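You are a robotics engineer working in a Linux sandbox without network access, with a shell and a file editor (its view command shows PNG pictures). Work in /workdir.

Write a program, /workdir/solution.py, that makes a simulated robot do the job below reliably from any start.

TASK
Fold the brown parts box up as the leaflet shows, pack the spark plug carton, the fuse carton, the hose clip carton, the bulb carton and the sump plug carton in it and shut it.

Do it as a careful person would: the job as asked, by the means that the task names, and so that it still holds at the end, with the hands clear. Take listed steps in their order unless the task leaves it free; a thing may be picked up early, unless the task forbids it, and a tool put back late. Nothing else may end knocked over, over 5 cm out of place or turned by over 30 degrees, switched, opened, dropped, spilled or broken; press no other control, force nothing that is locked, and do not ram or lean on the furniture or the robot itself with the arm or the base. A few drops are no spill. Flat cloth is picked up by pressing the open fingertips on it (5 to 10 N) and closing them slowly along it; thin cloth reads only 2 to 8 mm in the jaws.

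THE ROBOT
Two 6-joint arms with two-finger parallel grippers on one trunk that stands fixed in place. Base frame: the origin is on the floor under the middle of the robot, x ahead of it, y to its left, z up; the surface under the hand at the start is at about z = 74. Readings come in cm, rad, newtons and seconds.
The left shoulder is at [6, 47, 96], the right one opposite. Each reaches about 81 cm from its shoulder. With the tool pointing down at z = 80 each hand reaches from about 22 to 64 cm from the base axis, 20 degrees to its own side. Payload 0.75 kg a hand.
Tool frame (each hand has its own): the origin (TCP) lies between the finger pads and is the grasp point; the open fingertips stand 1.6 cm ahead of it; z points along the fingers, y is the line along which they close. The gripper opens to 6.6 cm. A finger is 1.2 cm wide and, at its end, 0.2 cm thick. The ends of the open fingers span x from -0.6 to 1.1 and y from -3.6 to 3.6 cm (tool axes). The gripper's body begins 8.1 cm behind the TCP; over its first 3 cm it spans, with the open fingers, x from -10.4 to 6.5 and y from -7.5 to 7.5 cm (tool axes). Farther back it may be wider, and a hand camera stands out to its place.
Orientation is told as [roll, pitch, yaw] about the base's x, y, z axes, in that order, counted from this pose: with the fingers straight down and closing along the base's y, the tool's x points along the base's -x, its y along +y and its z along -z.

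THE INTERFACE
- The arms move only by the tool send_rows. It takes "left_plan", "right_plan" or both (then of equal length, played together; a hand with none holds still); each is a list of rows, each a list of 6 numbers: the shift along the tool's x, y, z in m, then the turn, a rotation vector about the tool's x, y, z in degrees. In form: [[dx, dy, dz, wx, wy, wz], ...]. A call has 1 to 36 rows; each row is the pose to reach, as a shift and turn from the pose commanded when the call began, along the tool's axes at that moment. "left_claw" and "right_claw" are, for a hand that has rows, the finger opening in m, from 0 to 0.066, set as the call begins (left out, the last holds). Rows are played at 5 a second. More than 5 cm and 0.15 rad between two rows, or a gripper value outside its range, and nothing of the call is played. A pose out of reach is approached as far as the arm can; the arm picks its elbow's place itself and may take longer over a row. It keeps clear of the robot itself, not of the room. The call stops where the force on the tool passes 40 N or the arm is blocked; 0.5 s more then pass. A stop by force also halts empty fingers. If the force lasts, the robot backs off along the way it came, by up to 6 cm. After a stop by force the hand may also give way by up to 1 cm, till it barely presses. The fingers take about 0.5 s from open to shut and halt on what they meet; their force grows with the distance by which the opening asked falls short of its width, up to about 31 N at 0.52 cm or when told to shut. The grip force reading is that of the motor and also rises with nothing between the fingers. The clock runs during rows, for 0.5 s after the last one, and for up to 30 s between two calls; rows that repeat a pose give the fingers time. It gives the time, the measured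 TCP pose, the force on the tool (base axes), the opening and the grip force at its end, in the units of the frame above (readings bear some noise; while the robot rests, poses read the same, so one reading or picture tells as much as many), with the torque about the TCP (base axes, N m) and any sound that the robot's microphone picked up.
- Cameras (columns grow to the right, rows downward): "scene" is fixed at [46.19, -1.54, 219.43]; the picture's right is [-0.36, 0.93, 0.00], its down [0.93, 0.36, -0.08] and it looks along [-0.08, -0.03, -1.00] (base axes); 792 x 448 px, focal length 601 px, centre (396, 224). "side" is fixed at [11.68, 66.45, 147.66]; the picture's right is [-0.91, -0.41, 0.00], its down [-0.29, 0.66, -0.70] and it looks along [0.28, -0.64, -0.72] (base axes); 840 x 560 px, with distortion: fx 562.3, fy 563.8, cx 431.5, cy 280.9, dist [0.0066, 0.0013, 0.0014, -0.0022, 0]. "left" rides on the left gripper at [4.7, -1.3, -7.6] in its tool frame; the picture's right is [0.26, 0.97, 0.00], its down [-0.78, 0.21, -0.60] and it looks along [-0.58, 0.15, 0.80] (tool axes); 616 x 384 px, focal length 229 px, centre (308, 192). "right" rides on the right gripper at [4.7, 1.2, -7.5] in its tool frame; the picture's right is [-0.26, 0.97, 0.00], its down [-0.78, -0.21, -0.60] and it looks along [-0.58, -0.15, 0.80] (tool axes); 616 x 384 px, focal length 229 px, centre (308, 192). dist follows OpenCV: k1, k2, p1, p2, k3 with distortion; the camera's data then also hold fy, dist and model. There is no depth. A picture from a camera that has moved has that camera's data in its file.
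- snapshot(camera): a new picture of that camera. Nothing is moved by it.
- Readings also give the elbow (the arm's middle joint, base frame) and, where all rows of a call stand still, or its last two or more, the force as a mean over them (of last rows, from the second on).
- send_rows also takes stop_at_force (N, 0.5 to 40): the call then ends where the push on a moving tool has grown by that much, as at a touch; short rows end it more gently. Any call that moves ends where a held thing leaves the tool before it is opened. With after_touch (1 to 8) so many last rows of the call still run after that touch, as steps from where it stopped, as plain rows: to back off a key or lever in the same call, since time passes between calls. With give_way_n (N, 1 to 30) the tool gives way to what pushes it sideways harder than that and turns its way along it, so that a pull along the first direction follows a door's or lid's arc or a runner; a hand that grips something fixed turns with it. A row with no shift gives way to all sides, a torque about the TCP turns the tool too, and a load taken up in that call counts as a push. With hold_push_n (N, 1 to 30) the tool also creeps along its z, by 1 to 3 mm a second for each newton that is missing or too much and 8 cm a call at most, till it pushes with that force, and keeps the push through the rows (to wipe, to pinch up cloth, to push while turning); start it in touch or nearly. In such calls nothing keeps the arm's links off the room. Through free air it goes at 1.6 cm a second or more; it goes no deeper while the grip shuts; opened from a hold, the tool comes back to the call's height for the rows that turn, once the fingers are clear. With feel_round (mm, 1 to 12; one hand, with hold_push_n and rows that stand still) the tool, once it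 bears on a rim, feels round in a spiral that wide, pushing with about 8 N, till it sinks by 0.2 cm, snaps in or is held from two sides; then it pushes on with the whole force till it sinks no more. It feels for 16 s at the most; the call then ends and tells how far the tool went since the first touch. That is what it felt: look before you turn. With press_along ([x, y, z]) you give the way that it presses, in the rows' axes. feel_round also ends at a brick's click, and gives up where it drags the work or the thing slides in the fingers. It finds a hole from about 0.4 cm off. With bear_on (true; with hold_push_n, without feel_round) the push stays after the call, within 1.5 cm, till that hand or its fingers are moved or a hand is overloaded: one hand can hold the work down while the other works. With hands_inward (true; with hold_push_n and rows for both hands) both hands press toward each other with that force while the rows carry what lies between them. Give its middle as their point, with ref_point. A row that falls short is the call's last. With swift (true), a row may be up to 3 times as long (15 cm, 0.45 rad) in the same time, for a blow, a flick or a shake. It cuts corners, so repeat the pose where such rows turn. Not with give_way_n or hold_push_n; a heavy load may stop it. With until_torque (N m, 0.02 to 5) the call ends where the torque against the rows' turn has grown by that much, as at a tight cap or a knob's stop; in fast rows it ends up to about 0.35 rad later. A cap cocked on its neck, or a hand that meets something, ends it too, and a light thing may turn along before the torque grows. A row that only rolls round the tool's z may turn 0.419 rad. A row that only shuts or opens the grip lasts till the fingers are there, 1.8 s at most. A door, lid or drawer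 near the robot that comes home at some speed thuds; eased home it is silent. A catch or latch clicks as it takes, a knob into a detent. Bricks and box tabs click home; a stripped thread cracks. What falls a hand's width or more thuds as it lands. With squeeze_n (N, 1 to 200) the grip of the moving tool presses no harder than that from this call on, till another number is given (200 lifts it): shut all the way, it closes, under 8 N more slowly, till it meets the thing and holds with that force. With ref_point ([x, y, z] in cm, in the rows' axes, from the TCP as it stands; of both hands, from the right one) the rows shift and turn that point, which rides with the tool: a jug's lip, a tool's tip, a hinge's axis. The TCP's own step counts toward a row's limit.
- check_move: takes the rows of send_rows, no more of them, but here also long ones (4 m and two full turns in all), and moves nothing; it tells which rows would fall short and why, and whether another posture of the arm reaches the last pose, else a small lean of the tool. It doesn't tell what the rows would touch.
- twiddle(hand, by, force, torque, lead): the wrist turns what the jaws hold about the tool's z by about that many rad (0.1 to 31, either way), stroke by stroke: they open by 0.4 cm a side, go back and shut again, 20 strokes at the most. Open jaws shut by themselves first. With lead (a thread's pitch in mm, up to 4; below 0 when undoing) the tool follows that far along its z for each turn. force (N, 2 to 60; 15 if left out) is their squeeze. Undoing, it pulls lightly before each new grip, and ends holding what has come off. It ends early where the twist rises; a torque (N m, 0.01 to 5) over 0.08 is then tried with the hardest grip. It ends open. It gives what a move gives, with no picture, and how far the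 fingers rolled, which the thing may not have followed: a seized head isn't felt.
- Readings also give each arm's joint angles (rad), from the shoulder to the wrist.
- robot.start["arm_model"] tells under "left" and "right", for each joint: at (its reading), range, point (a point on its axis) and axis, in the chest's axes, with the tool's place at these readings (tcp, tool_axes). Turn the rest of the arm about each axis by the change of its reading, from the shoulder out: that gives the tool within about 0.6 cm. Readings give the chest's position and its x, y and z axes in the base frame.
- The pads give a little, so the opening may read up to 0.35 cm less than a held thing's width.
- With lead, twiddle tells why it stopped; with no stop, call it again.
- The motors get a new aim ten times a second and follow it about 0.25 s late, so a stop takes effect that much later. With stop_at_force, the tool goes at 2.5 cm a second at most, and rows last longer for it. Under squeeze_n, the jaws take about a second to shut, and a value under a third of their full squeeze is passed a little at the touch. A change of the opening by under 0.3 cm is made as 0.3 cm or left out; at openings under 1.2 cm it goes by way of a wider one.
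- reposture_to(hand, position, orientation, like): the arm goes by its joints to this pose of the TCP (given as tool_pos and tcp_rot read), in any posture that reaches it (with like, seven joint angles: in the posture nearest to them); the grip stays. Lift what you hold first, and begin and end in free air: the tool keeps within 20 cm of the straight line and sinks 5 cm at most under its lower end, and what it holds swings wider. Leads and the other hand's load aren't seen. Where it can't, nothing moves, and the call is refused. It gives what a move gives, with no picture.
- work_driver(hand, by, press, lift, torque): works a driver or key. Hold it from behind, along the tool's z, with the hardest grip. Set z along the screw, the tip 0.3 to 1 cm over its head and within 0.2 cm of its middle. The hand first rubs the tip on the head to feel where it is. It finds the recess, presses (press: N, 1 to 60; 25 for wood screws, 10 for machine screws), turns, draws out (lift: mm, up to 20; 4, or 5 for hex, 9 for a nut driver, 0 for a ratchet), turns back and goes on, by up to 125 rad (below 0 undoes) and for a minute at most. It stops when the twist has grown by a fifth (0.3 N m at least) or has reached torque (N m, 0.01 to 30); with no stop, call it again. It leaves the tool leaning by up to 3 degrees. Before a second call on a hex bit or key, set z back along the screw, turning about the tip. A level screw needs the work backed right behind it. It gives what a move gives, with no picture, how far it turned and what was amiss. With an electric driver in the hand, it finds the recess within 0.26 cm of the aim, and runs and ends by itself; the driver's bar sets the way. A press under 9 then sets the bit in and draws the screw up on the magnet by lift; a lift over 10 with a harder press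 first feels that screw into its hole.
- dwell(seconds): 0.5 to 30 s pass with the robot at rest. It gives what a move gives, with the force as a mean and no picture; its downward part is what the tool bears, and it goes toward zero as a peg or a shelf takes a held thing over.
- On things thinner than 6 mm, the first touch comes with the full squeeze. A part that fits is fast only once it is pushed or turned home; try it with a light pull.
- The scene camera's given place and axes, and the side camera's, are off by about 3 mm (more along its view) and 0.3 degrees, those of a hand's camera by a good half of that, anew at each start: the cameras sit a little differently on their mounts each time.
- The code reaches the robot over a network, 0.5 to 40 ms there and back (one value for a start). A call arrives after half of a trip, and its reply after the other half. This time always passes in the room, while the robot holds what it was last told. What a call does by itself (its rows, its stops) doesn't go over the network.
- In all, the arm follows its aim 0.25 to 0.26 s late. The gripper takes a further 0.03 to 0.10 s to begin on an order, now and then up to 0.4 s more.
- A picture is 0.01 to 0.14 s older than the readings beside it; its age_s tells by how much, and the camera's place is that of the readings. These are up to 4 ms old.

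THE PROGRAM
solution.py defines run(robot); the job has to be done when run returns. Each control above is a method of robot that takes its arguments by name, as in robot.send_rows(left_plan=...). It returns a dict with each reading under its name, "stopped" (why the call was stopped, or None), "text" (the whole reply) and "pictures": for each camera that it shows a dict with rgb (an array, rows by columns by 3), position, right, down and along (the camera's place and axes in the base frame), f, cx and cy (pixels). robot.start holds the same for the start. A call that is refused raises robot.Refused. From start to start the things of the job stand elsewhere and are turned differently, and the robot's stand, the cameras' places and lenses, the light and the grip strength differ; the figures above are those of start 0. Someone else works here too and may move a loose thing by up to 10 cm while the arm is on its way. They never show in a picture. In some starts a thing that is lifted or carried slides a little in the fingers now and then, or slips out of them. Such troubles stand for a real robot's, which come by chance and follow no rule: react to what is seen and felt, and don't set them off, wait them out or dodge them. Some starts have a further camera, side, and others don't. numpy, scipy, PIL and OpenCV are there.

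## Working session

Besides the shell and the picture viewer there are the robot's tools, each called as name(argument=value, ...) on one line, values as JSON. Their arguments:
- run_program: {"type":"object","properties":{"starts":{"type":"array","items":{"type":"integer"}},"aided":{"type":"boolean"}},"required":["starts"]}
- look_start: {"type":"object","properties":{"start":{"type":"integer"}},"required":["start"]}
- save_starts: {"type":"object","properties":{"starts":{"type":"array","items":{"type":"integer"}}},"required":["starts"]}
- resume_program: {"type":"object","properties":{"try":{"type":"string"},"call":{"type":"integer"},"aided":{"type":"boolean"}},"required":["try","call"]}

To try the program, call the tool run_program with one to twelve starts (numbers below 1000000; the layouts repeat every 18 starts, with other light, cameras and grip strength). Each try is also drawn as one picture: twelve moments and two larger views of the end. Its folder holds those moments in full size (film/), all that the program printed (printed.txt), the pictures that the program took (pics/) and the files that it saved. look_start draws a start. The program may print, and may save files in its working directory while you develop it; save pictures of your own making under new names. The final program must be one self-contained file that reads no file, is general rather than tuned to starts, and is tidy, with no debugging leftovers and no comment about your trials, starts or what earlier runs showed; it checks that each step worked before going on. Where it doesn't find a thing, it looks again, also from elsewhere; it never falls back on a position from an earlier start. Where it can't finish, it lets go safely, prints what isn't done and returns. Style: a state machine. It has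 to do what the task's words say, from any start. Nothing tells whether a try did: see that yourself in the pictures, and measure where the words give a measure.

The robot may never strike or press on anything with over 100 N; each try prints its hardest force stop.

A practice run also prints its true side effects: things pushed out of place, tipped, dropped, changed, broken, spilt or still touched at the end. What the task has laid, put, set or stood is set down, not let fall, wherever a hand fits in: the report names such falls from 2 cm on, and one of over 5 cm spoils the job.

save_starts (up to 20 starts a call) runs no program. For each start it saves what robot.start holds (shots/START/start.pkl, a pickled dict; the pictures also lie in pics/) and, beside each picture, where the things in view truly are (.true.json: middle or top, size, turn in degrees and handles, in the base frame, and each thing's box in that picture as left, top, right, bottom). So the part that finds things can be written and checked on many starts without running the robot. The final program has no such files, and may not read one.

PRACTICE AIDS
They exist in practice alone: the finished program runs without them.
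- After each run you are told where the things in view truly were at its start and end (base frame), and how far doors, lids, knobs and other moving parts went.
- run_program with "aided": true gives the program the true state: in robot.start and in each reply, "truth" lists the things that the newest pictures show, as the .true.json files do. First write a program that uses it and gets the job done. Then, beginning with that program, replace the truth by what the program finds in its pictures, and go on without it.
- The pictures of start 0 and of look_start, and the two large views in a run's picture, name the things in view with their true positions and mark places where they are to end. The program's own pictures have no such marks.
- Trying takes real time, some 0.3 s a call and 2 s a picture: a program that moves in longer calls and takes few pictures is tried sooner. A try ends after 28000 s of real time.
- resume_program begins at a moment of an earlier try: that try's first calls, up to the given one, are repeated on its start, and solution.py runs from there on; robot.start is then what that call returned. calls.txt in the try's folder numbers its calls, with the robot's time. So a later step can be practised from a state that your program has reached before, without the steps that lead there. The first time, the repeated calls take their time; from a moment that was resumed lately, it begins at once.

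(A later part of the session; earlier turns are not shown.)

View /workdir/runs/065_start9/film.png

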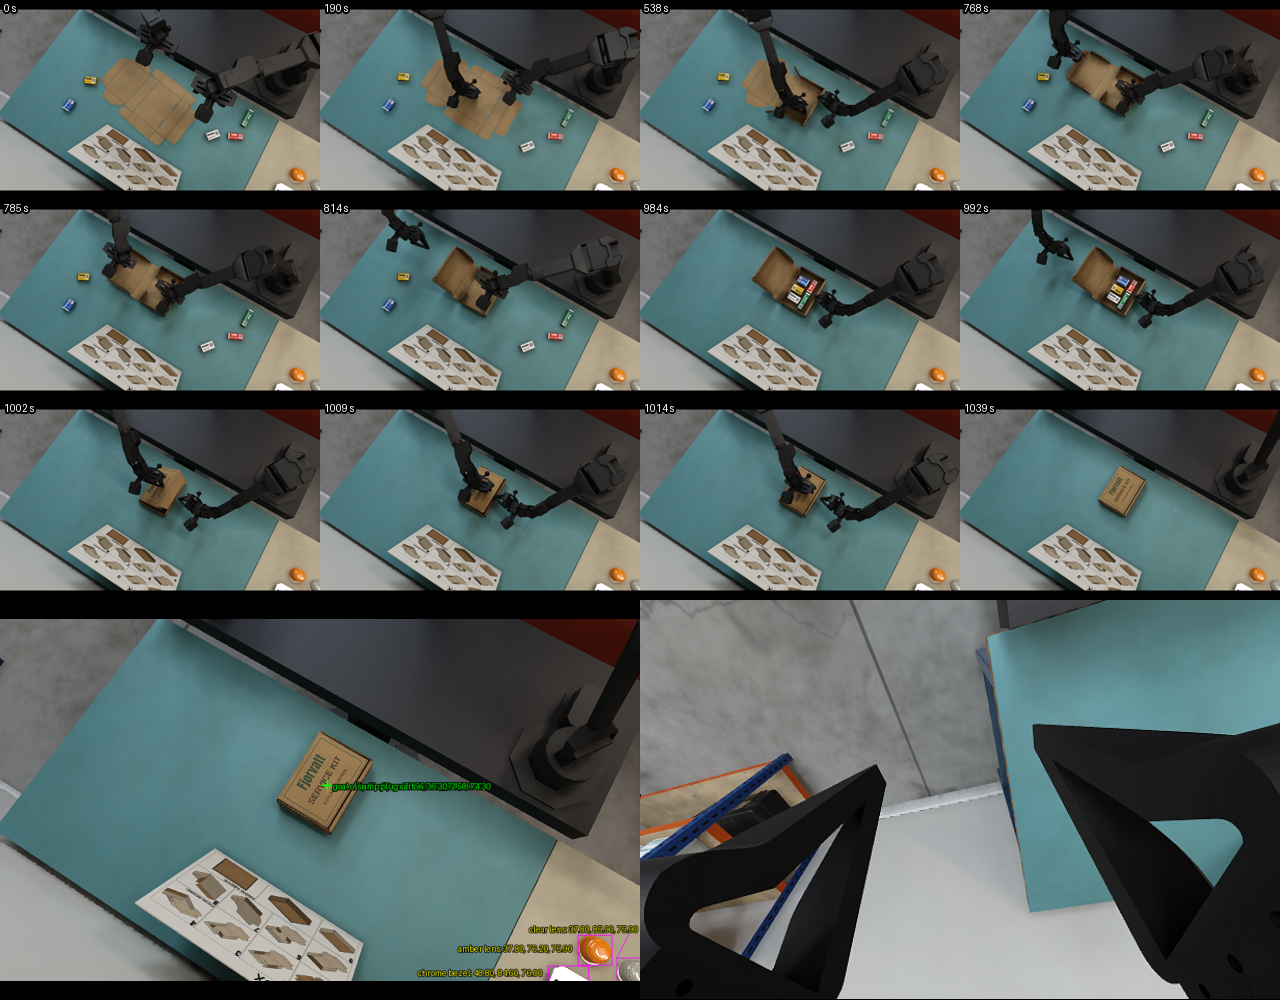

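```bash
cd /workdir/dev; cat tr.sh; for s in 9 1 8 7 0; do echo "=== $s"; ./tr.sh 065_start$s "clamp_front\|latch_front" 150 | head -34; done
```

```text
#!/bin/bash
# tr.sh run pattern
grep -h "$2" /workdir/runs/$1*/trace.txt | sed -E 's/ [a-z_]*\// /; s/rows //; s/  */ /g; s/\[ /[/g; s/ \]/]/g; s/push \[-?0\. -?0\. -?0\.\] //; s/goal //' | cut -c1-${3:-190}
=== 9
302 506 clamp_front l 6 [5.77 -6.7 4.38] off [0.2 0.34 0.09] F [0.8 0.3 3.8] push [0. 0. -2.] gap 2.69
303 508 clamp_front l 6 [5.74 -6.12 2.57] off [0.12 0.16 -0.09] F [-0.9 -0.1 6.2] push [0. 0. -4.] gap 3.6
304 510 clamp_front l 11 [5.74 -6.72 2.57] off [0.04 -0.08 -0.06] F [-0.31 1.6 -5.6] gap 0.91
305 512 clamp_front l 3 [5.77 -7.05 2.58] off [0.15 0.11 -0.08] F [0.19 3. -1.6] gap 0.82
306 513 latch_front r 3 [-0.27 3.21 1.79] off [-0.45 -0.25 0.03] F [0.29 1.7 1.1] gap 0.0
307 515 latch_front r 10 [-4.53 -3.89 2.18] off [-0.27 0.07 -0.24] F [2.79 3.61 0.8] gap 0.0
308 517 latch_front r 7 [-4.53 -5.19 1.98] off [0.68 -0.55 -0.02] F [2.49 3.91 1.7] push [0. -2. 0.] gap 0.0
309 518 latch_front r 4 [-4.53 -5.19 1.63] off [0.73 -0.63 0.] F [0.49 3.9 11.8] push [0. -3. -11.] gap 0.0
310 520 latch_front l 3 [5.77 -7.05 2.58] off [-0.16 -0.2 0.01] F [-0.91 2. -1.5] gap 2.22
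311 521 latch_front l 4 [8.76 -7.05 9.99] off [-0.01 -0.17 -0.15] F [-1.01 2.5 -0.5] gap 2.22
312 524 latch_front l 12 [4.25 -7.26 7.99] off [-0.01 -0.06 -0.13] F [2.6 -1.39 1.] gap 0.0
313 526 latch_front l 6 [4.25 -7.26 6.49] off [0.18 -0.12 0.09] F [4.22 -5.99 11.7] push [0. 0. -5.] gap 0.0
314 527 latch_front l 4 [4.25 -7.26 6.34] off [0.18 0.03 0.11] F [2.61 -3.19 18.5] push [0. 0. -14.] gap 0.0
315 528 latch_front l 4 [4.25 -7.26 6.34] off [0.19 0.05 0.05] F [-0. 1. 28.7] push [0. 0. -26.84] gap 0.0
316 530 latch_front l 4 [4.25 -7.26 6.34] off [0.23 0. -0.05] F [-0.5 1.1 32.9] push [0. 0. -31.86] gap 0.0
317 531 latch_front l 4 [4.25 -7.26 6.34] off [0.19 -0. -0.06] F [0.19 1.8 34.] push [0. 0. -33.53] gap 0.0
319 535 latch_front r 6 [-4.53 -5.19 1.63] off [0.68 -0.71 0.02] F [2.68 6.31 3.1] push [0. -2. 0.] gap 0.0
320 538 latch_front r 8 [-4.53 -4.49 1.98] off [-0.14 -0.14 0.05] F [-2.69 -3.61 -1.8] gap 0.0
321 539 latch_front r 3 [-3.71 -0.4 6.29] off [-0.19 -0.13 0.01] F [-1.69 -2.21 -1.4] gap 0.0
322 540 latch_front r 4 [-3.71 -0.4 14.29] off [-0.08 -0.14 0.] F [0.1 -0.8 -0.7] gap 0.0
324 545 latch_front l 3 [4.25 -7.26 6.34] off [-0.02 0.29 0.06] F [0.7 -0.7 1.6] gap 0.0
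325 546 latch_front l 2 [4.25 -7.26 11.34] off [0.1 0.19 -0.1] F [-1.3 1.1 -1.6] gap 0.0
=== 1
320 543 clamp_front l 6 [5.77 -6.7 4.38] off [0.18 0.23 -0.07] F [0.4 -0.6 3.9] push [0. 0. -2.] gap 2.62
321 546 clamp_front l 6 [5.74 -6.12 2.57] off [0.12 0.08 -0.07] F [-0.41 -1.9 6.6] push [0. 0. -4.] gap 3.1
322 548 clamp_front l 11 [5.74 -6.72 2.57] off [-0.01 -0.42 -0.19] F [1.49 -2.91 1.] gap 0.99
323 549 clamp_front l 3 [5.77 -7.05 2.58] off [0. -0.14 -0.11] F [0. 0.2 0.5] gap 0.85
324 550 latch_front r 3 [-0.26 3.27 1.79] off [-0.47 0.11 0.05] F [1.51 1.79 0.5] gap 0.0
325 553 latch_front r 10 [-4.53 -3.89 2.18] off [-0.04 0.14 -0.] F [2.11 3.19 1.8] gap 0.0
326 555 latch_front r 7 [-4.53 -5.19 1.98] off [0.35 -0.3 -0.01] F [3.72 4.79 2.2] push [0. -2. 0.] gap 0.0
327 556 latch_front r 4 [-4.53 -5.19 1.63] off [0.55 -0.46 -0.08] F [2.83 7.19 13.5] push [-0. -3. -11.] gap 0.0
328 558 latch_front l 3 [5.77 -7.05 2.58] off [-0.18 -0.41 -0.16] F [-0.4 0.6 -0.8] gap 2.23
329 559 latch_front l 4 [8.76 -7.05 9.99] off [0.01 -0.06 -0.17] F [-0.79 2.2 -1.3] gap 2.23
330 562 latch_front l 12 [4.25 -7.26 7.99] off [-0.08 -0.09 -0.21] F [1.59 -1.71 1.5] gap 0.0
331 564 latch_front l 6 [4.25 -7.26 6.49] off [0.16 -0.02 0.21] F [4.47 -8.92 13.9] push [0. 0. -5.] gap 0.0
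332 565 latch_front l 4 [4.25 -7.26 6.34] off [0.28 0.08 0.19] F [3.19 -3.51 20.3] push [0. 0. -14.] gap 0.0
333 567 latch_front l 4 [4.25 -7.26 6.34] off [0.22 0.1 0.14] F [0.89 -1.5 28.4] push [0. 0. -25.32] gap 0.0
334 568 latch_front l 4 [4.25 -7.26 6.34] off [0.24 0.09 0.12] F [-0.2 0.6 34.9] push [0. 0. -30.56] gap 0.0
336 572 latch_front r 6 [-4.53 -5.19 1.63] off [0.56 -0.54 -0.14] F [2.12 5.09 3.] push [0. -2. 0.] gap 0.0
337 574 latch_front r 8 [-4.53 -4.49 1.98] off [-0.25 0.08 -0.11] F [-3.52 -4.39 -2.2] gap 0.0
338 576 latch_front r 3 [-3.71 -0.4 6.29] off [-0.34 0.02 0.11] F [-2.41 -1.99 -1.] gap 0.0
339 577 latch_front r 4 [-3.71 -0.4 14.29] off [-0.18 0.06 -0.07] F [-0.2 -0.4 -0.8] gap 0.0
341 582 latch_front l 3 [4.25 -7.26 6.34] off [0.11 0.28 0.05] F [0. 0.1 0.4] gap 0.0
342 582 latch_front l 2 [4.25 -7.26 11.34] off [0.22 0.21 -0.09] F [-2.29 2.01 -1.9] gap 0.0
=== 8
273 466 clamp_front l 6 [5.77 -6.7 4.38] off [0.22 0.61 0.26] F [1. -0.5 4.8] push [0. 0. -2.] gap 2.63
274 467 clamp_front l 6 [5.74 -6.12 2.57] off [0.19 0.48 0.05] F [-0.3 -0.7 4.3] push [0. 0. -4.] gap 3.66
275 470 clamp_front l 11 [5.74 -6.72 2.57] off [0.15 0.67 0.06] F [-2.02 4.59 -3.2] gap 2.29
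276 471 clamp_front l 3 [5.74 -6.72 2.57] off [0.18 0.61 0.1] F [-0.83 6.2 -5.9] gap 2.92
277 474 clamp_front l 11 [5.74 -6.72 2.57] off [0.14 0.04 0.16] F [3.82 -4.08 3.6] gap 1.15
278 476 clamp_front l 3 [5.74 -6.72 2.57] off [0.08 0.27 0.29] F [1. 0.7 -0.2] gap 1.74
279 479 clamp_front l 11 [5.74 -6.72 2.57] off [0.01 -0.15 0.27] F [3.91 -2.48 3.7] gap 0.93
280 480 clamp_front l 3 [5.77 -7.05 2.58] off [-0.01 0.15 0.27] F [0.6 -0.4 3.2] gap 0.81
281 481 latch_front r 3 [-0.3 3.24 1.79] off [-0.35 0.01 -0.23] F [-0. 0.4 0.1] gap 0.0
282 484 latch_front r 10 [-4.53 -3.89 2.18] off [-0.17 0.14 -0.17] F [2.19 3.21 1.3] gap 0.0
283 486 latch_front r 7 [-4.53 -5.19 1.98] off [0.54 -0.42 0.05] F [2.78 4.11 0.6] push [0. -2. 0.] gap 0.0
284 487 latch_front r 4 [-4.53 -5.19 1.63] off [0.85 -0.55 -0.24] F [3.58 4.62 13.4] push [-0. -3. -11.] gap 0.0
285 488 latch_front l 3 [5.77 -7.05 2.58] off [-0.3 0.06 0.26] F [-1. 0.8 -1.6] gap 2.22
286 490 latch_front l 4 [8.76 -7.05 9.99] off [-0.05 0.19 0.04] F [-0.71 2.4 -1.] gap 2.22
287 492 latch_front l 12 [4.25 -7.26 7.99] off [0.2 0.01 -0.15] F [1. -0.6 1.5] gap 0.0
288 494 latch_front l 6 [4.25 -7.26 6.49] off [0.2 0.04 0.15] F [4.43 -6.48 11.6] push [0. 0. -5.] gap 0.0
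289 496 latch_front l 4 [4.25 -7.26 6.34] off [0.22 0.09 0.18] F [4.12 -3.68 19.3] push [0. 0. -14.] gap 0.0
290 497 latch_front l 4 [4.25 -7.26 6.34] off [0.2 0.13 0.18] F [2.91 -1.49 30.1] push [0. 0. -25.94] gap 0.0
291 498 latch_front l 4 [4.25 -7.26 6.34] off [0.21 0.09 0.14] F [0.9 -0.1 33.8] push [0. 0. -29.72] gap 0.0
293 502 latch_front r 6 [-4.53 -5.19 1.63] off [0.73 -0.54 -0.28] F [2.77 6.31 1.2] push [0. -2. 0.] gap 0.0
294 504 latch_front r 8 [-4.53 -4.49 1.98] off [0.07 -0.17 0.08] F [-3.38 -3.81 -2.3] gap 0.0
295 506 latch_front r 3 [-3.71 -0.4 6.29] off [-0.14 -0.13 0.1] F [-2.89 -3.11 -1.7] gap 0.0
296 507 latch_front r 4 [-3.71 -0.4 14.29] off [-0.03 0. 0.08] F [-0.4 0.5 -1.2] gap 0.0
298 512 latch_front l 3 [4.25 -7.26 6.34] off [0.05 0.3 0.29] F [1.7 0.11 1.6] gap 0.0
299 512 latch_front l 2 [4.25 -7.26 11.34] off [-0. 0.16 0.02] F [-1.6 0.59 -2.1] gap 0.0
337 573 clamp_front l 6 [5.77 -6.7 4.38] off [0.07 0.43 0.09] F [0.9 -0.31 1.2] push [0. 0. -2.] gap 2.66
338 574 clamp_front l 2 [5.77 -6.7 4.38] off [0.15 0.45 0.08] F [-0.4 0.4 1.6] push [0. 0. -2.] gap 2.7
338 574 clamp_front r 2 [-0.25 3.3 1.79] off [0.17 -0.04 -0.27] F [-1.12 -1.39 19.3] push [0. 0. -22.] gap 0.0
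339 576 clamp_front l 6 [5.74 -6.12 2.57] off [0.15 -0.17 -0.27] F [1.27 -2.52 3.9] push [0. 0. -4.] gap 3.59
340 579 clamp_front l 11 [5.74 -6.72 2.57] off [0.09 -0.06 -0.33] F [-1.86 3.42 -6.7] gap 0.93
341 580 clamp_front l 3 [5.77 -7.05 2.58] off [0.12 0.21 -0.31] F [-4.99 8.86 -8.3] gap 0.85
342 581 latch_front r 3 [-0.25 3.3 1.79] off [0.29 -0.2 -0.25] F [0.4 -0.2 0.5] gap 0.0
343 584 latch_front r 10 [-4.53 -3.89 2.18] off [0.26 -0.01 -0.16] F [3.13 2.36 1.7] gap 0.0
344 586 latch_front r 7 [-4.53 -5.19 1.98] off [0.76 -0.56 -0.02] F [3.16 4.96 1.3] push [0. -2. 0.] gap 0.0
=== 7
261 458 clamp_front r 6 [5.77 -6.7 4.38] off [0.05 0.39 0.1] F [0.92 -0.67 4.] push [0. 0. -2.] gap 2.66
262 459 clamp_front r 6 [5.74 -6.12 2.57] off [0.07 0.32 0.05] F [0.23 -0.79 5.8] push [0. 0. -4.] gap 3.56
263 462 clamp_front r 11 [5.74 -6.72 2.57] off [0.05 -0.12 -0.01] F [2.02 -0.63 1.4] gap 0.96
264 463 clamp_front r 3 [5.77 -7.05 2.58] off [-0. 0.01 0.01] F [-0.62 0.48 0.4] gap 0.82
265 464 latch_front l 3 [-0.24 3.3 1.79] off [-0.09 -0.05 -0.05] F [1.39 3.35 4.2] gap 0.0
266 467 latch_front l 10 [-4.53 -3.89 2.18] off [0.12 0.29 -0.39] F [3.18 3.71 1.9] gap 0.0
267 469 latch_front l 7 [-4.53 -5.19 1.98] off [0.55 -0.55 0.13] F [3.63 5.13 1.6] push [-0. -2. 0.] gap 0.0
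268 470 latch_front l 4 [-4.53 -5.19 1.63] off [0.64 -0.54 -0.01] F [2.61 5.49 13.6] push [-0. -3. -11.] gap 0.0
269 472 latch_front r 3 [5.77 -7.05 2.58] off [-0.18 -0.18 -0.03] F [-0.25 1.39 -0.4] gap 2.22
270 473 latch_front r 4 [8.76 -7.05 9.99] off [-0.11 0.12 -0.13] F [-1.06 1.86 -0.5] gap 2.22
271 476 latch_front r 12 [4.25 -7.26 7.99] off [0.04 0.07 -0.09] F [1.63 -0.94 0.3] gap 0.0
272 478 latch_front r 6 [4.25 -7.26 6.49] off [0.15 0.05 0.21] F [4.82 -6.34 13.3] push [0. 0. -5.] gap 0.0
273 479 latch_front r 4 [4.25 -7.26 6.34] off [0.18 0.15 0.28] F [4.23 -3.86 20.9] push [0. 0. -14.] gap 0.0
274 480 latch_front r 4 [4.25 -7.26 6.34] off [0.17 0.17 0.22] F [3.45 -1.38 31.5] push [0. 0. -24.66] gap 0.0
275 481 latch_front r 4 [4.25 -7.26 6.34] off [0.19 0.16 0.18] F [3.37 -1.99 34.] push [0. 0. -27.29] gap 0.0
277 486 latch_front l 6 [-4.53 -5.19 1.63] off [0.64 -0.65 -0.] F [1.03 4.94 2.5] push [-0. -2. 0.] gap 0.0
278 488 latch_front l 8 [-4.53 -4.49 1.98] off [-0.14 -0.13 0.01] F [-2.96 -4.1 -3.1] gap 0.0
279 489 latch_front l 3 [-3.71 -0.4 6.29] off [-0.21 -0.12 0.08] F [-1.68 -3.46 -1.7] gap 0.0
280 490 latch_front l 4 [-3.71 -0.4 14.29] off [-0.06 -0.1 -0.09] F [-0.33 0.99 -1.1] gap 0.0
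282 495 latch_front r 3 [4.25 -7.26 6.34] off [-0.02 0.37 0.16] F [1.11 -0.16 2.2] gap 0.0
283 496 latch_front r 2 [4.25 -7.26 11.34] off [0.13 0.21 -0.01] F [-1.44 1.25 -1.7] gap 0.0
338 581 clamp_front r 6 [5.77 -6.7 4.38] off [0.03 0.33 0.02] F [-0.22 1.4 1.] push [0. 0. -2.] gap 2.58
339 582 clamp_front l 2 [-0.25 3.3 1.79] off [-0.14 -0.26 -0.11] F [-0.59 -0.61 19.] push [0. 0. -22.] gap 0.0
339 582 clamp_front r 2 [5.77 -6.7 4.38] off [0.16 0.35 -0.03] F [-0.44 2.39 1.9] push [0. 0. -2.] gap 2.62
340 584 clamp_front r 6 [5.74 -6.12 2.57] off [-0.03 -0.12 -0.15] F [-0.79 -0.51 3.8] push [0. 0. -4.] gap 3.62
341 587 clamp_front r 11 [5.74 -6.72 2.57] off [-0.03 -0.2 -0.3] F [-2.26 3.87 -6.8] gap 0.92
342 588 clamp_front r 3 [5.77 -7.05 2.58] off [0.02 0.04 -0.29] F [-3.89 6.04 -4.9] gap 0.84
343 589 latch_front l 3 [-0.25 3.3 1.79] off [-0.07 -0.48 0.05] F [0.89 0.61 0.5] gap 0.0
344 592 latch_front l 10 [-4.53 -3.89 2.18] off [0.06 -0.27 0.1] F [2.65 3.34 1.9] gap 0.0
345 594 latch_front l 7 [-4.53 -5.19 1.98] off [0.72 -0.59 0.27] F [3.94 4.06 1.6] push [0. -2. 0.] gap 0.0
346 595 latch_front l 4 [-4.53 -5.19 1.63] off [0.89 -0.63 0.01] F [1.74 4.33 12.8] push [0. -3. -11.] gap 0.0
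347 596 latch_front r 3 [5.77 -7.05 2.58] off [-0.05 -0.44 -0.19] F [-0.62 1.19 -1.6] gap 2.24
348 598 latch_front r 4 [8.76 -7.05 9.99] off [0.04 -0.22 -0.2] F [-1.23 1.78 -1.3] gap 2.24
349 600 latch_front r 12 [4.25 -7.26 7.99] off [0.05 -0.2 -0.29] F [2.61 -0.86 0.8] gap 0.0
=== 0
332 556 clamp_front l 6 [5.77 -6.7 4.38] off [-0.02 0.31 0.29] F [0.49 -0.22 4.5] push [0. 0. -2.] gap 2.62
333 558 clamp_front l 6 [5.74 -6.12 2.57] off [0.14 0.29 0.16] F [-0.01 -2.5 6.2] push [0. 0. -4.] gap 3.62
334 561 clamp_front l 11 [5.74 -6.72 2.57] off [0.03 -0.14 0.26] F [3.3 -2.34 1.7] gap 0.9
335 562 clamp_front l 3 [5.77 -7.05 2.58] off [0.06 -0.05 0.18] F [0.34 0.99 1.2] gap 0.82
336 563 latch_front r 3 [-0.26 3.26 1.79] off [-0.32 -0.15 -0.01] F [1.79 2.13 0.8] gap 0.0
337 565 latch_front r 10 [-4.53 -3.89 2.18] off [-0.17 0.02 0.] F [2.92 2.68 1.] gap 0.0
338 567 latch_front r 7 [-4.53 -5.19 1.98] off [0.66 -0.51 -0.01] F [2.5 4.6 2.4] push [-0. -2. 0.] gap 0.0
339 569 latch_front r 4 [-4.53 -5.19 1.63] off [0.73 -0.64 -0.07] F [3.97 8.54 14.3] push [-0. -3. -11.] gap 0.0
340 570 latch_front l 3 [5.77 -7.05 2.58] off [-0.27 -0.39 0.18] F [0.98 -0.54 -0.5] gap 2.22
341 571 latch_front l 4 [8.76 -7.05 9.99] off [-0.15 0.01 -0.09] F [-0.38 2.72 -0.3] gap 2.22
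342 574 latch_front l 12 [4.25 -7.26 7.99] off [0.08 -0.12 -0.07] F [1.86 -0.88 0.5] gap 0.0
343 576 latch_front l 6 [4.25 -7.26 6.49] off [0.12 0.02 0.21] F [4.56 -8.1 12.8] push [0. 0. -5.] gap 0.0
344 578 latch_front l 4 [4.25 -7.26 6.34] off [0.07 0.13 0.33] F [3.82 -6.77 22.2] push [0. 0. -14.] gap 0.0
345 579 latch_front l 4 [4.25 -7.26 6.34] off [0.08 0.14 0.33] F [3.12 -4.24 30.5] push [0. 0. -23.18] gap 0.0
346 580 latch_front l 4 [4.25 -7.26 6.34] off [0.05 0.14 0.32] F [1.63 -4.07 33.4] push [0. 0. -26.42] gap 0.0
348 584 latch_front r 6 [-4.53 -5.19 1.63] off [0.69 -0.76 -0.09] F [4.62 7.31 3.1] push [-0. -2. 0.] gap 0.0
349 587 latch_front r 8 [-4.53 -4.49 1.98] off [-0.24 -0.11 0.04] F [-4.07 -3.93 -1.9] gap 0.0
350 588 latch_front r 3 [-3.71 -0.4 6.29] off [-0.27 0. 0.21] F [-2.81 -2.48 -1.6] gap 0.0
351 589 latch_front r 4 [-3.71 -0.4 14.29] off [-0.16 0.01 -0.07] F [-0.33 -0.79 -2.] gap 0.0
353 594 latch_front l 3 [4.25 -7.26 6.34] off [-0.02 0.32 0.37] F [2.58 -2.91 5.6] gap 0.0
354 595 latch_front l 2 [4.25 -7.26 11.34] off [0.04 0.17 0.07] F [-1.86 0.88 -1.7] gap 0.0
391 656 clamp_front l 6 [5.77 -6.7 4.38] off [0.16 0.14 -0.17] F [1.17 -0.47 1.1] push [0. 0. -2.] gap 2.66
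392 658 clamp_front l 6 [5.74 -6.12 2.57] off [-0.07 0.06 -0.09] F [0.13 -1.11 3.5] push [0. 0. -4.] gap 3.57
393 661 clamp_front l 11 [5.74 -6.72 2.57] off [-0.13 -0.16 -0.1] F [-1.97 2.32 -4.8] gap 0.91
394 662 clamp_front l 3 [5.77 -7.05 2.58] off [-0.08 0.03 -0.16] F [-4.03 4.65 -4.2] gap 0.82
395 663 latch_front r 3 [-0.25 3.3 1.79] off [0.03 -0.01 -0.06] F [1.16 1.03 0.2] gap 0.0
396 666 latch_front r 10 [-4.53 -3.89 2.18] off [0.3 0.05 -0.11] F [3.42 3.7 2.2] gap 0.0
397 668 latch_front r 7 [-4.53 -5.19 1.98] off [0.71 -0.61 0.05] F [4.05 5.77 1.6] push [0. -2. 0.] gap 0.0
398 669 latch_front r 4 [-4.53 -5.19 1.63] off [0.68 -0.73 -0.1] F [4.06 9.38 14.3] push [-0. -3. -11.] gap 0.0
399 670 latch_front l 3 [5.77 -7.05 2.58] off [-0.16 -0.4 -0.18] F [-1.37 0.58 -0.9] gap 2.22
400 672 latch_front l 4 [8.76 -7.05 9.99] off [-0.03 -0.13 -0.16] F [-1.2 1.67 -1.] gap 2.22
401 675 latch_front l 12 [4.25 -7.26 7.99] off [0.04 -0.06 -0.22] F [1.01 -1.56 1.5] gap 0.0
402 676 latch_front l 6 [4.25 -7.26 6.49] off [0.06 -0.01 0.19] F [4.4 -6.97 11.4] push [0. 0. -5.] gap 0.0
403 678 latch_front l 4 [4.25 -7.26 6.34] off [0.09 0.06 0.29] F [2.59 -5.36 20.9] push [0. 0. -14.] gap 0.0
```

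```bash
cd /workdir; cat src/c_motion.py src/d_workplace.py
```

```text
# ---------------------------------------------------------------- the arms

OPEN = 6.6
FINGERTIP = vec(0.25, 0, 1.6)
FINGERTIP_CORNERS = np.array([(0.85, -OPEN / 2, 1.6), (0.85, OPEN / 2, 1.6)])
TOOL_DOWN = np.diag([-1.0, 1.0, -1.0])
LINKS = np.array([(0, 0, 0), (5.955, 0, 30), (0, 0, 30), (0, 0, 0), (0, 0, 0), (0, 0, 19.97)])
JOINT_RANGE = np.array([(-3.05, 3.05), (-1.81, 1.22), (0.04, 3.1), (-3.05, 3.05), (-1.83, 2.19), (-3.05, 3.05)])
STIFFNESS = vec(43, 265, 227, 30, 80, 20)  # N m / rad
SAG = vec(0, 0.00185, 0.0015, 0.01, 0.0035, 0)  # rad per N m of the arm's own weight
FRICTION = vec(0.0045, 0.002, 0.007, 0.003, 0.0025, 0.003)  # rad by which a joint trails its aim
FRICTION_GAIN = vec(0, 0.001, 0, 0, 0, 0)

Plan = namedtuple('Plan', 'arm rows claw push learn')


def gripper_points(gap):
    """Points on the gripper in its tool frame: rail, both cameras, wrist and fingers."""
    blocks = (((-1.5, 2), (-7.5, 7.5), (-10, -7.2)), ((2, 6.8), (-2.6, 2.6), (-10, -7.2)),
              ((-11.2, -6.5), (-2.2, 2.2), (-13.3, -9)), ((-3, 3), (-3, 3), (-22, -10)))
    fingers = [(0.25 + across * min(0.6 + 0.32 * up, 2.7),
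                side * (gap / 2 + 0.07 * up + outer * min(0.2 + 0.43 * up, 2.4)), 1.6 - up)
               for up in np.arange(0, 8.9, 0.55) for across in (-1, 0, 1) for side in (-1, 1) for outer in (0, 1)]
    return np.vstack([grid(*block, step=1.5) for block in blocks] + [fingers])


class Arm:
    """One arm: its kinematics, its calibration, and aims that make up for its soft joints."""

    def __init__(self, name, reply):
        self.name, self.side = name, 1 if name == 'left' else -1
        self.shoulder = vec(6, 47 * self.side, 96)
        self.joint_axes = np.array([-self.side * Z, Y, Y, -self.side * Z, Y, -self.side * Z])
        self.offset = np.zeros(6)  # true joint angles less the readings
        self.mount = np.zeros(6)  # shift and turn of the camera on the tool
        self.read(reply)
        self.restart()

    def read(self, reply):
        turn = Rotation.from_euler('xyz', reply[self.name + '_tcp_rot']).as_matrix()
        self.reading = Pose(vec(*reply[self.name + '_tool_pos']), turn @ TOOL_DOWN)
        self.q = np.delete(reply[self.name + '_joint angles'], 2)
        implied = self.inverse(self.reading)
        if implied is not None and abs(implied - self.q).max() < 0.004:
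            self.q = (self.q + implied) / 2
        self.force = vec(*reply[self.name + '_ft_force'])
        self.gap = reply[self.name + '_finger_gap']

    def restart(self):
        """Take the place where the arm stands as its aim, as the robot does after a stop."""
        self.wanted, self.goal = self.q, self.pose
        self.sent = self.q + self.lag(self.q, 0)
        self.bias, self.heading, self.push = np.zeros(6), np.zeros(6), np.zeros(3)

    def chain(self, q):
        """The tool's pose, and each joint's axis and a point on it."""
        p, R, axes, pivots = self.shoulder, np.eye(3), [], []
        for angle, axis, link in zip(q, self.joint_axes, LINKS):
            axes.append(R @ axis)
            pivots.append(p)
            R = R @ rot(axis * angle)
            p = p + R @ link
        return Pose(p, R), np.array(axes), np.array(pivots)

    def forward(self, q):
        return self.chain(q)[0]

    @property
    def pose(self):
        return self.forward(self.q + self.offset)

    def wrist(self, pose):
        return pose.p - pose.R @ LINKS[5] - self.shoulder

    def inverse(self, pose):
        wrist, upper, lower = self.wrist(pose), np.linalg.norm(LINKS[1]), LINKS[2, 2]
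        bend = (wrist @ wrist - upper ** 2 - lower ** 2) / (2 * upper * lower)
        if abs(bend) > 1:
            return None
        bend, crook = math.acos(bend), math.atan2(LINKS[1, 0], LINKS[1, 2])
        swing = math.atan2(wrist[1], wrist[0])
        tip = (math.atan2(math.hypot(*wrist[:2]), wrist[2]) - crook
               - math.atan2(lower * math.sin(bend), upper + lower * math.cos(bend)))
        M = (rot(Z * swing) @ rot(Y * (tip + bend + crook))).T @ pose.R
        return vec(swing, tip, bend + crook, math.atan2(M[1, 2], M[0, 2]), math.acos(np.clip(M[2, 2], -1, 1)),
                   math.atan2(M[2, 1], -M[2, 0])) * self.joint_axes.sum(1)

    def reaches(self, pose, margin=0.0):
        q = self.inverse(pose)
        return q is not None and (abs(q - self.offset - JOINT_RANGE.mean(1)) < np.ptp(JOINT_RANGE, 1) / 2 - margin).all()

    def solve(self, pose):
        """Joint readings at which the tool truly has a pose."""
        if not self.reaches(pose):
            raise Trouble(f'the {self.name} arm cannot reach {np.round(pose.p).tolist()}')
        return self.inverse(pose) - self.offset

    def raised(self, pose, height):
        """A pose lifted by a height, and drawn toward the shoulder if it would be too far."""
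        wrist = self.wrist(pose) + Z * height
        excess = max(0, math.hypot(*wrist[:2]) - math.sqrt(58 ** 2 - wrist[2] ** 2))
        return Pose(pose.p + Z * height - unit(wrist * [1, 1, 0]) * excess, pose.R)

    def lag(self, q, heading):
        """How far the joints stay behind their aims, by weight and by friction."""
        (p, R), axes, pivots = self.chain(q)
        load = np.zeros(6)
        for mass, centre, joints in ((1.2, pivots[2], 2), (0.9, pivots[3], 3), (0.9, p - R @ [1, 0, 12], 6)):
            load[:joints] += mass * 0.098 * np.cross(axes[:joints], centre - pivots[:joints])[:, 2]
        return SAG * load + heading * (FRICTION + FRICTION_GAIN * abs(load))

    def aim(self, q, push):
        """Joint aims that bring the arm to q and let its fingertips push with a force there."""
        self.heading = np.clip(self.heading + (q - self.wanted) / 0.002, -1, 1)
        self.wanted = q
        (p, R), axes, pivots = self.chain(q)
        torque = np.cross(axes, p + R @ FINGERTIP - pivots) @ push / 100
        return q + self.lag(q, self.heading) + self.bias + torque / STIFFNESS

    def line(self, poses, step=1.0, turn=0.1, rest=0, claw=None, push=None, learn=False):
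        """Plan straight moves through poses, so many cm and rad a row, then some rows of rest."""
        rows, a = [], self.goal
        for b in poses:
            count = math.ceil(max(1, np.linalg.norm(b.p - a.p) / step, turn_between(a.R, b.R) / turn))
            whole = rotvec(a.R.T @ b.R)
            for share in np.arange(1, count + 1) / count:
                rows.append(self.solve(Pose(a.p + (b.p - a.p) * share, a.R @ rot(whole * share))))
            a = b
        self.goal = a
        return Plan(self, rows + rows[-1:] * rest, claw, push, learn)

    def swing(self, pose, rest=0, claw=None):
        """Plan a move through free air in which all joints turn evenly."""
        way = self.solve(pose) - self.wanted
        poses = [self.forward(self.wanted + way * k / 8) for k in range(9)]
        count = math.ceil(8 * max(max(np.linalg.norm(a.p - b.p) / 3.5, turn_between(a.R, b.R) / 0.125, 0.1)
                                  for a, b in zip(poses, poses[1:])))
        self.goal, self.bias = pose, np.zeros(6)
        rows = [self.wanted + way * min(1, k / count) for k in range(1, count + rest + 1)]
        return Plan(self, rows, claw, np.zeros(3), False)

    def camera(self, on_tool, q):
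        """The camera's true pose, from its told pose in the tool frame and the joint readings."""
        p, R = self.forward(q + self.offset)
        return Pose(p + R @ (on_tool.p + self.mount[:3]), R @ rot(self.mount[3:]) @ on_tool.R)


class Rig:
    """Plays the arms' plans on the robot and takes its pictures."""

    def __init__(self, robot):
        self.robot = robot
        self.arms = [Arm(name, robot.start) for name in HANDS]
        self.scene_pose = None
        self.carrying = None  # the arm that holds a carton, and the pose in which it took it

    def take(self, reply):
        for arm in self.arms:
            arm.read(reply)
        return reply

    def dwell(self, seconds):
        self.take(self.robot.dwell(seconds=seconds))

    def reposture(self, arm, position):
        """Go to a place with the fingers down; afterwards the arm's aim is known exactly."""
        q = arm.inverse(Pose(position, TOOL_DOWN))
        self.take(self.robot.reposture_to(hand=arm.name, position=position.tolist(), orientation=[0, 0, 0],
                                          like=np.insert(q, 2, 0).tolist()))
        arm.restart()
        arm.sent = q

    def play(self, *plans, **options):
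        count = max(len(plan.rows) for plan in plans)
        before = {plan.arm: plan.arm.q for plan in plans}
        aims = []
        for arm, rows, _, push, _ in plans:
            change = 0 if push is None else push - arm.push
            aims.append([arm.sent] + [arm.aim(rows[min(k, len(rows) - 1)], arm.push + change * min(1, (k + 1) / min(count, 3)))
                                      for k in range(count)])
            arm.push = arm.push + change
        rows = self.subdivide(list(before), np.array(aims).swapaxes(0, 1))
        options.update({plan.arm.name + '_claw': plan.claw / 100 for plan in plans if plan.claw is not None})
        while rows:
            rows = rows[self.send(list(before), rows[:36], options):]
        for arm in (plan.arm for plan in plans if plan.learn):
            trailing = (abs(arm.q - before[arm]) > 0.004) & (abs(arm.heading) > 0.9)
            arm.bias += 0.8 * (arm.wanted - arm.q) * trailing

    @staticmethod
    def subdivide(arms, aims):
        """Rows of joint aims, with rows put in where a step is longer than the robot takes."""
        rows = []
        for a, b in zip(aims, aims[1:]):
            for count in range(1, 40):
                between = [a + (b - a) * k / count for k in range(count + 1)]
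                poses = [[arm.forward(row[k]) for row in between] for k, arm in enumerate(arms)]
                if all(np.linalg.norm(m.p - n.p) < 4.5 and turn_between(m.R, n.R) < 0.14
                       for each in poses for m, n in zip(each, each[1:])):
                    break
            rows += between[1:]
        return rows

    def send(self, arms, rows, options):
        """Send rows of joint aims as one call; tell how many of them are done with."""
        plans = {}
        for k, arm in enumerate(arms):
            p, R = arm.forward(arm.sent)
            plans[arm.name + '_plan'] = [[*(R.T @ (pose.p - p) / 100).tolist(), *np.degrees(rotvec(R.T @ pose.R)).tolist()]
                                         for pose in (arm.forward(row[k]) for row in rows)]
        reply = self.take(self.robot.send_rows(**plans, **options))
        for k, arm in enumerate(arms):
            arm.sent = rows[-1][k]
        if not reply['stopped']:
            return len(rows)
        lost_hold = 'left the tool' in reply['text']
        if self.carrying or not lost_hold:
            for arm in self.arms:
                arm.restart()
            raise Trouble(reply['stopped'])
        aims = np.array([arm.sent for arm in self.arms])
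        for arm in self.arms:
            arm.sent = arm.q + arm.lag(arm.q, 0)
        done = int(re.search(r'in row (\d+)', reply['text'])[1])
        aims[[self.arms.index(arm) for arm in arms]] = rows[min(done, len(rows)) - 1]
        self.send(self.arms, self.subdivide(self.arms, np.array([[arm.sent for arm in self.arms], aims]))[:36], {})
        return done

    def settle(self, arm, tolerance):
        """Shift the aims until the arm's readings meet its goal."""
        for _ in range(3):
            if np.linalg.norm(arm.pose.p - arm.goal.p) < tolerance:
                return
            short = arm.wanted - arm.q
            behind = short * arm.heading > 0
            beyond = ~behind & (abs(short) > 0.0012)
            arm.bias += short * (behind + 0.7 * beyond)
            arm.heading = np.where(beyond, np.sign(short), arm.heading)
            self.play(Plan(arm, [arm.wanted] * 2, None, None, False))

    def hand_picture(self, arm):
        picture = Picture(self.robot.snapshot(camera=arm.name)['pictures'][arm.name])
        (p, R), (eye, axes) = arm.reading, picture.pose
        picture.on_tool = Pose(R.T @ (eye - p), R.T @ axes)
        picture.pose = arm.camera(picture.on_tool, arm.q)
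        picture.slack = (0.5, 1.2) if np.linalg.norm(arm.push) > 3 else (0.15, 0.4)
        return picture

    def scene_picture(self):
        return Picture(self.robot.snapshot(camera='scene')['pictures']['scene'], self.scene_pose, (0.03, 0.03))

    def calibrate(self, sightings):
        """Fit joint offsets and camera mounts to each arm's sightings of the blank.

        Gives the shift and the turn about the origin's vertical by which the blank was misplaced.
        """
        def errors(values):
            shift, turn = vec(*values[24:26], 0), rot(Z * values[26])
            parts = [values / np.concatenate([np.repeat([0.03, 0.2, 0.004], [6, 3, 3])] * 2 + [[0.7, 0.7, 0.007]])]
            for arm, own, (views, tips) in zip(self.arms, values[:24].reshape(2, 12), sightings):
                arm.offset, arm.mount = own[:6], own[6:]
                for q, picture in views:
                    p, R = arm.camera(picture.on_tool, q)
                    parts += [(p - turn @ picture.pose.p - shift) / 0.08, rotvec(R @ (turn @ picture.pose.R).T) / 0.004]
                lens = copy.copy(picture)
                lens.pose = Pose(picture.on_tool.p + own[6:9], rot(own[9:]) @ picture.on_tool.R)
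                parts.append((lens.project(FINGERTIP_CORNERS) - tips).ravel() / 0.8)
            return np.concatenate(parts)

        values = least_squares(errors, np.zeros(27), loss='soft_l1', f_scale=2, x_scale='jac').x
        if np.median(abs(errors(values))) > 1.5:
            raise Trouble('the hand cameras disagree about the blank')
        for arm in self.arms:
            arm.goal = arm.forward(arm.wanted + arm.offset)
        return vec(*values[24:26], 0), values[26]


# ---------------------------------------------------------------- moving about the bench

NO_PUSH = np.zeros(3)
PLATFORM_EDGE, PLATFORM_TOP = 18.0, 83.3  # the robot's own deck overhangs the bench
# Where the box is worked on, with y toward the front arm's side, and where hands come low around it.
Place = namedtuple('Place', 'x y room')
FOLDING_PLACE = Place(40.3, 4.0, (((-19, 19), (-24, 26)), ((-3.5, 10), (-34, 0)), ((-4.5, 4.5), (0, 38))))
PACKING_PLACE = Place(35.5, 2.5, (((-4.5, 4.5), (0, 43)),))
ROOM_FOR_BLANK = (((-17.5, 17.5), (-15.5, 27)), ((-12, 12), (-21, 33.5)))
# Offset from the blank's middle, lean away from the arm, lean across, and roll, for the left hand.
CALIBRATION_VIEWS = (((-3, 10, 15), 0.3, 0, 0), ((2, 8, 10), 0.5, 0.4, 70), ((-6, 6, 10), 0, -0.4, -70),
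                     ((-3, 2, 10), 0.6, -0.3, -20), ((-2, 6, 9), 0.7, -0.6, 60), ((-4, 14, 11), 0, 0.3, 30))


class Workplace(Rig):
    """Knows where things are, and moves the hands in the box frame.

    The front arm is the one on the front wall's side, the rear arm the one on the lid's.
    """

    def __init__(self, robot):
        super().__init__(robot)
        self.box = self.bench = self.leaflet = None
        self.cartons = [Carton(name) for name in CARTONS]
        self.packed = []

    @property
    def front(self):
        return self.arms[self.box.mirror < 0]

    @property
    def rear(self):
        return self.arms[self.box.mirror > 0]

    def other(self, arm):
        return self.arms[arm is self.arms[0]]

    def tool(self, point, fingers, x=X, finger=None, gap=OPEN, depth=1.6):
        """The pose that brings to a point the middle between the fingers, or the finger on one side."""
        axes = self.box.axes
        R = frame(axes @ fingers, axes @ x)
        y = 0 if finger is None else gap / 2 * np.sign(R[:, 1] @ axes @ finger)
        return Pose(self.box.world(point) - R @ [FINGERTIP[0], y, depth], R)

    def plan(self, arm, poses, push=None, **how):
        return arm.line(poses, push=None if push is None else self.box.axes @ push, **how)

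    def go(self, arm, poses, push=None, **how):
        self.play(self.plan(arm, poses, push, **how))

    def swing(self, arm, pose, **how):
        self.play(arm.swing(pose, **how))

    def rise(self, arm, height, **how):
        self.go(arm, [arm.raised(arm.goal, height)], step=2.5, **how)

    def draw_back(self, arm, distance, **how):
        self.go(arm, [Pose(arm.goal.p - arm.goal.R[:, 2] * distance, arm.goal.R)], step=2.5, **how)

    def relax(self, arm):
        self.go(arm, [arm.goal], NO_PUSH, rest=2)

    def reach(self, arm, pose, above, claw, tolerance=0.15):
        """Come down on a pose from above and settle there."""
        self.swing(arm, arm.raised(pose, above), claw=claw)
        self.go(arm, [pose], step=2, rest=1, learn=True)
        self.settle(arm, tolerance)

    def pinch(self, arm, what):
        self.go(arm, [arm.goal], claw=0, rest=4)
        if not 0.08 < arm.gap < 0.6:
            raise Trouble(f'the fingers missed the {what}')

    def stand_by(self, arm, x=X):
        """Wait above the arm's own end of the blank."""
        y, height = (-18, 11) if arm is self.front else (27, 11 + 22 * sin(self.box.angle['back']))
        self.swing(arm, self.tool((0, y, height), lean(22, y * Y), x))

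    def hold_down(self, arm, y, tilt=30):
        """Press on the middle line of the box with closed fingers, so that it stays put."""
        def fingertips(z):
            return self.tool((0, y, z), lean(tilt, -Y if arm is self.front else Y))

        self.stand_by(self.other(arm))
        self.swing(arm, fingertips(9.5), claw=0, rest=1)
        self.check_box_unmoved()
        self.go(arm, [fingertips(1.5)], step=2, rest=1, learn=True)
        self.settle(arm, 0.3)
        self.go(arm, [fingertips(0.4)], step=0.3, rest=1)
        self.go(arm, [arm.goal], -22 * Z, rest=2)

    def let_go(self, arm, height=9):
        self.relax(arm)
        self.rise(arm, height)

    def stow(self, *arms):
        """Take hands out over the bench's ends, where they hide nothing."""
        for arm in arms:
            if arm.goal.p[2] < TABLE + 22:
                self.rise(arm, TABLE + 22 - arm.goal.p[2])
        self.play(*(arm.swing(Pose(vec(20, 66 * arm.side, 104), TOOL_DOWN), claw=OPEN) for arm in arms))

    def obstacles(self, but=None):
        others = [each.points() for each in self.cartons if each is not but]
        return cKDTree(np.vstack([self.box.surface()] + others))

    def crowding(self, arm, pose, gap, obstacles):
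        """By how much the gripper comes too near to anything, at a pose and on the way down to it."""
        poses = [arm.raised(pose, height) for height in (3, 7)] + [pose]
        if not all(arm.reaches(each, 0.06) for each in poses):
            return math.inf
        shape = np.tile(gripper_points(gap), (len(poses), 1))
        points = np.vstack([each.p + gripper_points(gap) @ each.R.T for each in poses])
        (x, _, z), up = points.T, FINGERTIP[2] - shape[:, 2]
        on_leaflet = self.leaflet[map_index(points + X * (1.5 - 0.8 * (z - TABLE))[:, None])]
        distance = np.min([obstacles.query(points, distance_upper_bound=2)[0],
                           np.hypot((x - PLATFORM_EDGE).clip(0), (z - PLATFORM_TOP).clip(0)) - 0.3,
                           np.linalg.norm((points - arm.shoulder)[:, :2], axis=1) - 11,
                           np.where(up > 2, z - TABLE - 0.6, 2), np.where(on_leaflet, -1, 2)], 0)
        return np.max(0.35 + 0.07 * up.clip(0, 10) - distance)

    def pressing(self, arm, tracks, obstacles):
        """Poses in which the closed fingertips press along the first of some tracks that they can."""
        for points, tilt, swing in product(tracks, (22, 32, 10, 42, 50), (0, 30, -30, 60, -60, 90, -90)):
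            R = frame(lean(tilt, rot(Z * math.radians(swing)) @ (arm.shoulder - points[0]) * [1, 1, 0]), -X)
            poses = [Pose(point - R @ FINGERTIP, R) for point in points]
            if all(self.crowding(arm, Pose(p + 0.3 * Z, R), 0, obstacles) < 0.1 and arm.inverse(Pose(p, R))[4] > 0.35
                   for p, _ in (poses[0], poses[len(poses) // 2], poses[-1])):
                return poses
        raise Trouble(f'the {arm.name} hand cannot press at {np.round(tracks[0][0]).tolist()}')

    # ---- seeing

    def overviews(self):
        """Pictures of the bench: from the fixed cameras, then from the hands, which must be stowed."""
        yield self.scene_picture()
        if 'side' in self.robot.start['pictures']:
            yield Picture(self.robot.snapshot(camera='side')['pictures']['side'])
        for arm in self.arms:
            for x, y in ((32, 40), (50, 36), (38, 14)):
                pose = Pose(vec(x, y * arm.side, TABLE), frame(lean(20, arm.side * Y), -X))
                self.swing(arm, arm.raised(pose, 24), claw=OPEN, rest=2)
                yield self.hand_picture(arm)
            self.stow(arm)

    def find_blank(self):
        self.bench, self.leaflet = bench_maps(self.scene_picture())
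        for picture in self.overviews():
            box = Box(vec(FOLDING_PLACE.x, 0, TABLE), math.pi)
            if box.search(picture, np.radians(np.arange(0, 360, 3))):
                self.box = Box(box.centre, box.yaw)
                if self.box.fit([picture], shift=(2, 4)) > 0.5:
                    return
        raise Trouble('the blank is not to be seen')

    def sight_blank(self, arm):
        """Locate the hand's camera against the blank from several poses, and its fingertips."""
        views, pictures = [], []
        for offset, away, across, roll in CALIBRATION_VIEWS:
            point = self.box.centre + vec(*offset) * [1, arm.side, 1]
            out = unit((point - arm.shoulder) * [1, 1, 0])
            axes = frame(-Z + out * away + np.cross(Z, out) * across * arm.side,
                         rot(Z * math.radians(roll * arm.side)) @ -out)
            self.swing(arm, arm.raised(Pose(point, axes), 0), claw=OPEN, rest=2)
            picture = self.hand_picture(arm)
            pictures.append(picture)
            expected = picture.project(arm.pose.p + FINGERTIP_CORNERS @ arm.pose.R.T)
            picture.slack = (2, 8)
            if self.box.fit([picture], shift=(1e-3, 1e-3), reaches=(40, 30, 20, 12, 8, 5, 4, 3, 3)) > 0.45:
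                views.append((arm.q, picture))
        self.stow(arm)
        if len(views) < 4:
            raise Trouble(f'the {arm.name} camera does not find the blank')
        return views, fingertip_pixels(pictures, expected)

    def calibrate_on_blank(self):
        shift, turn = self.calibrate([self.sight_blank(arm) for arm in self.arms])
        self.box.centre, self.box.yaw = rot(Z * turn) @ self.box.centre + shift, self.box.yaw + turn
        scene = self.scene_picture()
        scene.slack = (0.35, 0.3)
        if self.box.fit([scene], shift=(1e-3, 1e-3), reaches=(8, 6, 4, 3, 3)) < 0.5:
            raise Trouble('the blank has been moved')
        self.scene_pose = scene.pose

    def find_cartons(self):
        """Locate every carton that is not packed yet; the hands must be stowed."""
        missing = [carton for carton in self.cartons if carton not in self.packed]
        for picture in self.overviews():
            missing = [carton for carton in missing if not carton.search(picture, self.bench)]
            if not missing:
                return self.stow_all()
        raise Trouble(f'the {missing[0].name} carton is not to be seen')

    def stow_all(self, but=None):
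        out = [arm for arm in self.arms if arm is not but and abs(arm.goal.p[1]) < 62]
        if out:
            self.stow(*out)

    def look(self, ranges=None, viewer=None):
        """Update the box's pose, and the angles of the hinges named with the range each may be in.

        If an angle stays in doubt, the viewer, a free hand, looks again from higher up.
        """
        ranges, pictures = ranges or {}, []
        for again in (False, True):
            if again:
                self.rise(viewer, 7, claw=OPEN, rest=1)
            pictures += [self.hand_picture(arm) for arm in self.arms if abs(arm.goal.p[1]) < 45]
            pictures.append(self.scene_picture())
            if self.box.fit(pictures, ignore=ranges) < 0.3:
                self.find_box_again(pictures, ranges)
            lead = min([self.box.scan(pictures, hinge, *span) for hinge, span in ranges.items()], default=99)
            self.box.fit(pictures, loose=ranges, reaches=(5, 4, 3))
            if lead > 5 or viewer is None:
                break
        return self.box.angle

    def check_box_unmoved(self):
        centre, yaw = self.box.centre, self.box.yaw
        self.look()
        if np.linalg.norm(self.box.centre - centre) + 15 * abs(wrap(self.box.yaw - yaw)) > 2.5:
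            raise Trouble('the box has been moved')

    def find_box_again(self, pictures, ranges):
        for picture in pictures[::-1]:
            box = copy.deepcopy(self.box)
            if (box.search(picture, box.yaw + np.radians(np.arange(-45, 46, 3)))
                    and box.fit(pictures, ignore=ranges, shift=(2, 5)) > 0.3):
                self.box = box
                return
        raise Trouble('the box is not to be seen')

    # ---- shifting the box

    def placed(self, place, share=1.0):
        """A copy of the box that has come a share of the way to a place, square to the robot."""
        box = copy.deepcopy(self.box)
        box.centre = box.centre + share * (vec(place.x, place.y * box.mirror, TABLE) - box.centre)
        box.yaw += share * wrap(math.pi * (box.mirror > 0) - box.yaw)
        return box

    def is_at(self, place, slack):
        goal = self.placed(place)
        return (abs(vec(*(goal.centre - self.box.centre)[:2], goal.yaw - self.box.yaw)) < slack * vec(0.9, 2, 0.05)).all()

    def drag_box(self, place):
        """Press a fingertip of each hand on the card and slide it to a place."""
        boxes = [self.placed(place, share) for share in np.linspace(0, 1, 13)]
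        obstacles = self.obstacles()
        front = (-3,) if self.box.angle['front'] > 5 else (-15, -10, -3)
        rear = (5,) if self.box.angle['back'] > 5 else (24, 17, 10)
        paths = {arm: self.pressing(arm, [[box.world((0, y, 0.4)) for box in boxes] for y in choices], obstacles)
                 for arm, choices in ((self.front, front), (self.rear, rear))}
        for arm, path in paths.items():
            self.swing(arm, arm.raised(path[0], 10), claw=0)
        self.look()
        if np.linalg.norm(self.box.centre - boxes[0].centre) > 1.5:
            return
        self.play(*(arm.line([arm.raised(path[0], 1)], step=2, rest=1, learn=True) for arm, path in paths.items()))
        self.play(*(arm.line(path[:1], step=0.3, rest=2, push=-8 * Z) for arm, path in paths.items()))
        ways = {arm: (path[-1].p - path[0].p) / max(0.7, np.linalg.norm(path[-1].p - path[0].p))
                for arm, path in paths.items()}
        self.play(*(arm.line(path[1:] + [Pose(path[-1].p + 0.3 * ways[arm], path[-1].R)], step=2, rest=1,
                             push=5 * ways[arm] - 11 * Z) for arm, path in paths.items()))
        self.box = boxes[-1]
        self.play(*(arm.line([arm.goal], rest=2, push=NO_PUSH) for arm in paths))
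        self.play(*(arm.line([arm.raised(arm.goal, 11)], step=2.5) for arm in paths))
        self.look()

    def room_needed(self, place):
        """Map of where the blank slides on its way to a place, and where the hands come low there."""
        needed = np.zeros(MAP_POINTS.shape[:2], bool)
        for share in np.linspace(0, 1, 9):
            local = self.placed(place, share).local(MAP_POINTS)
            for (x0, x1), (y0, y1) in ROOM_FOR_BLANK + place.room * int(share):
                needed |= (local[..., 0] > x0) & (local[..., 0] < x1) & (local[..., 1] > y0) & (local[..., 1] < y1)
        return needed
```

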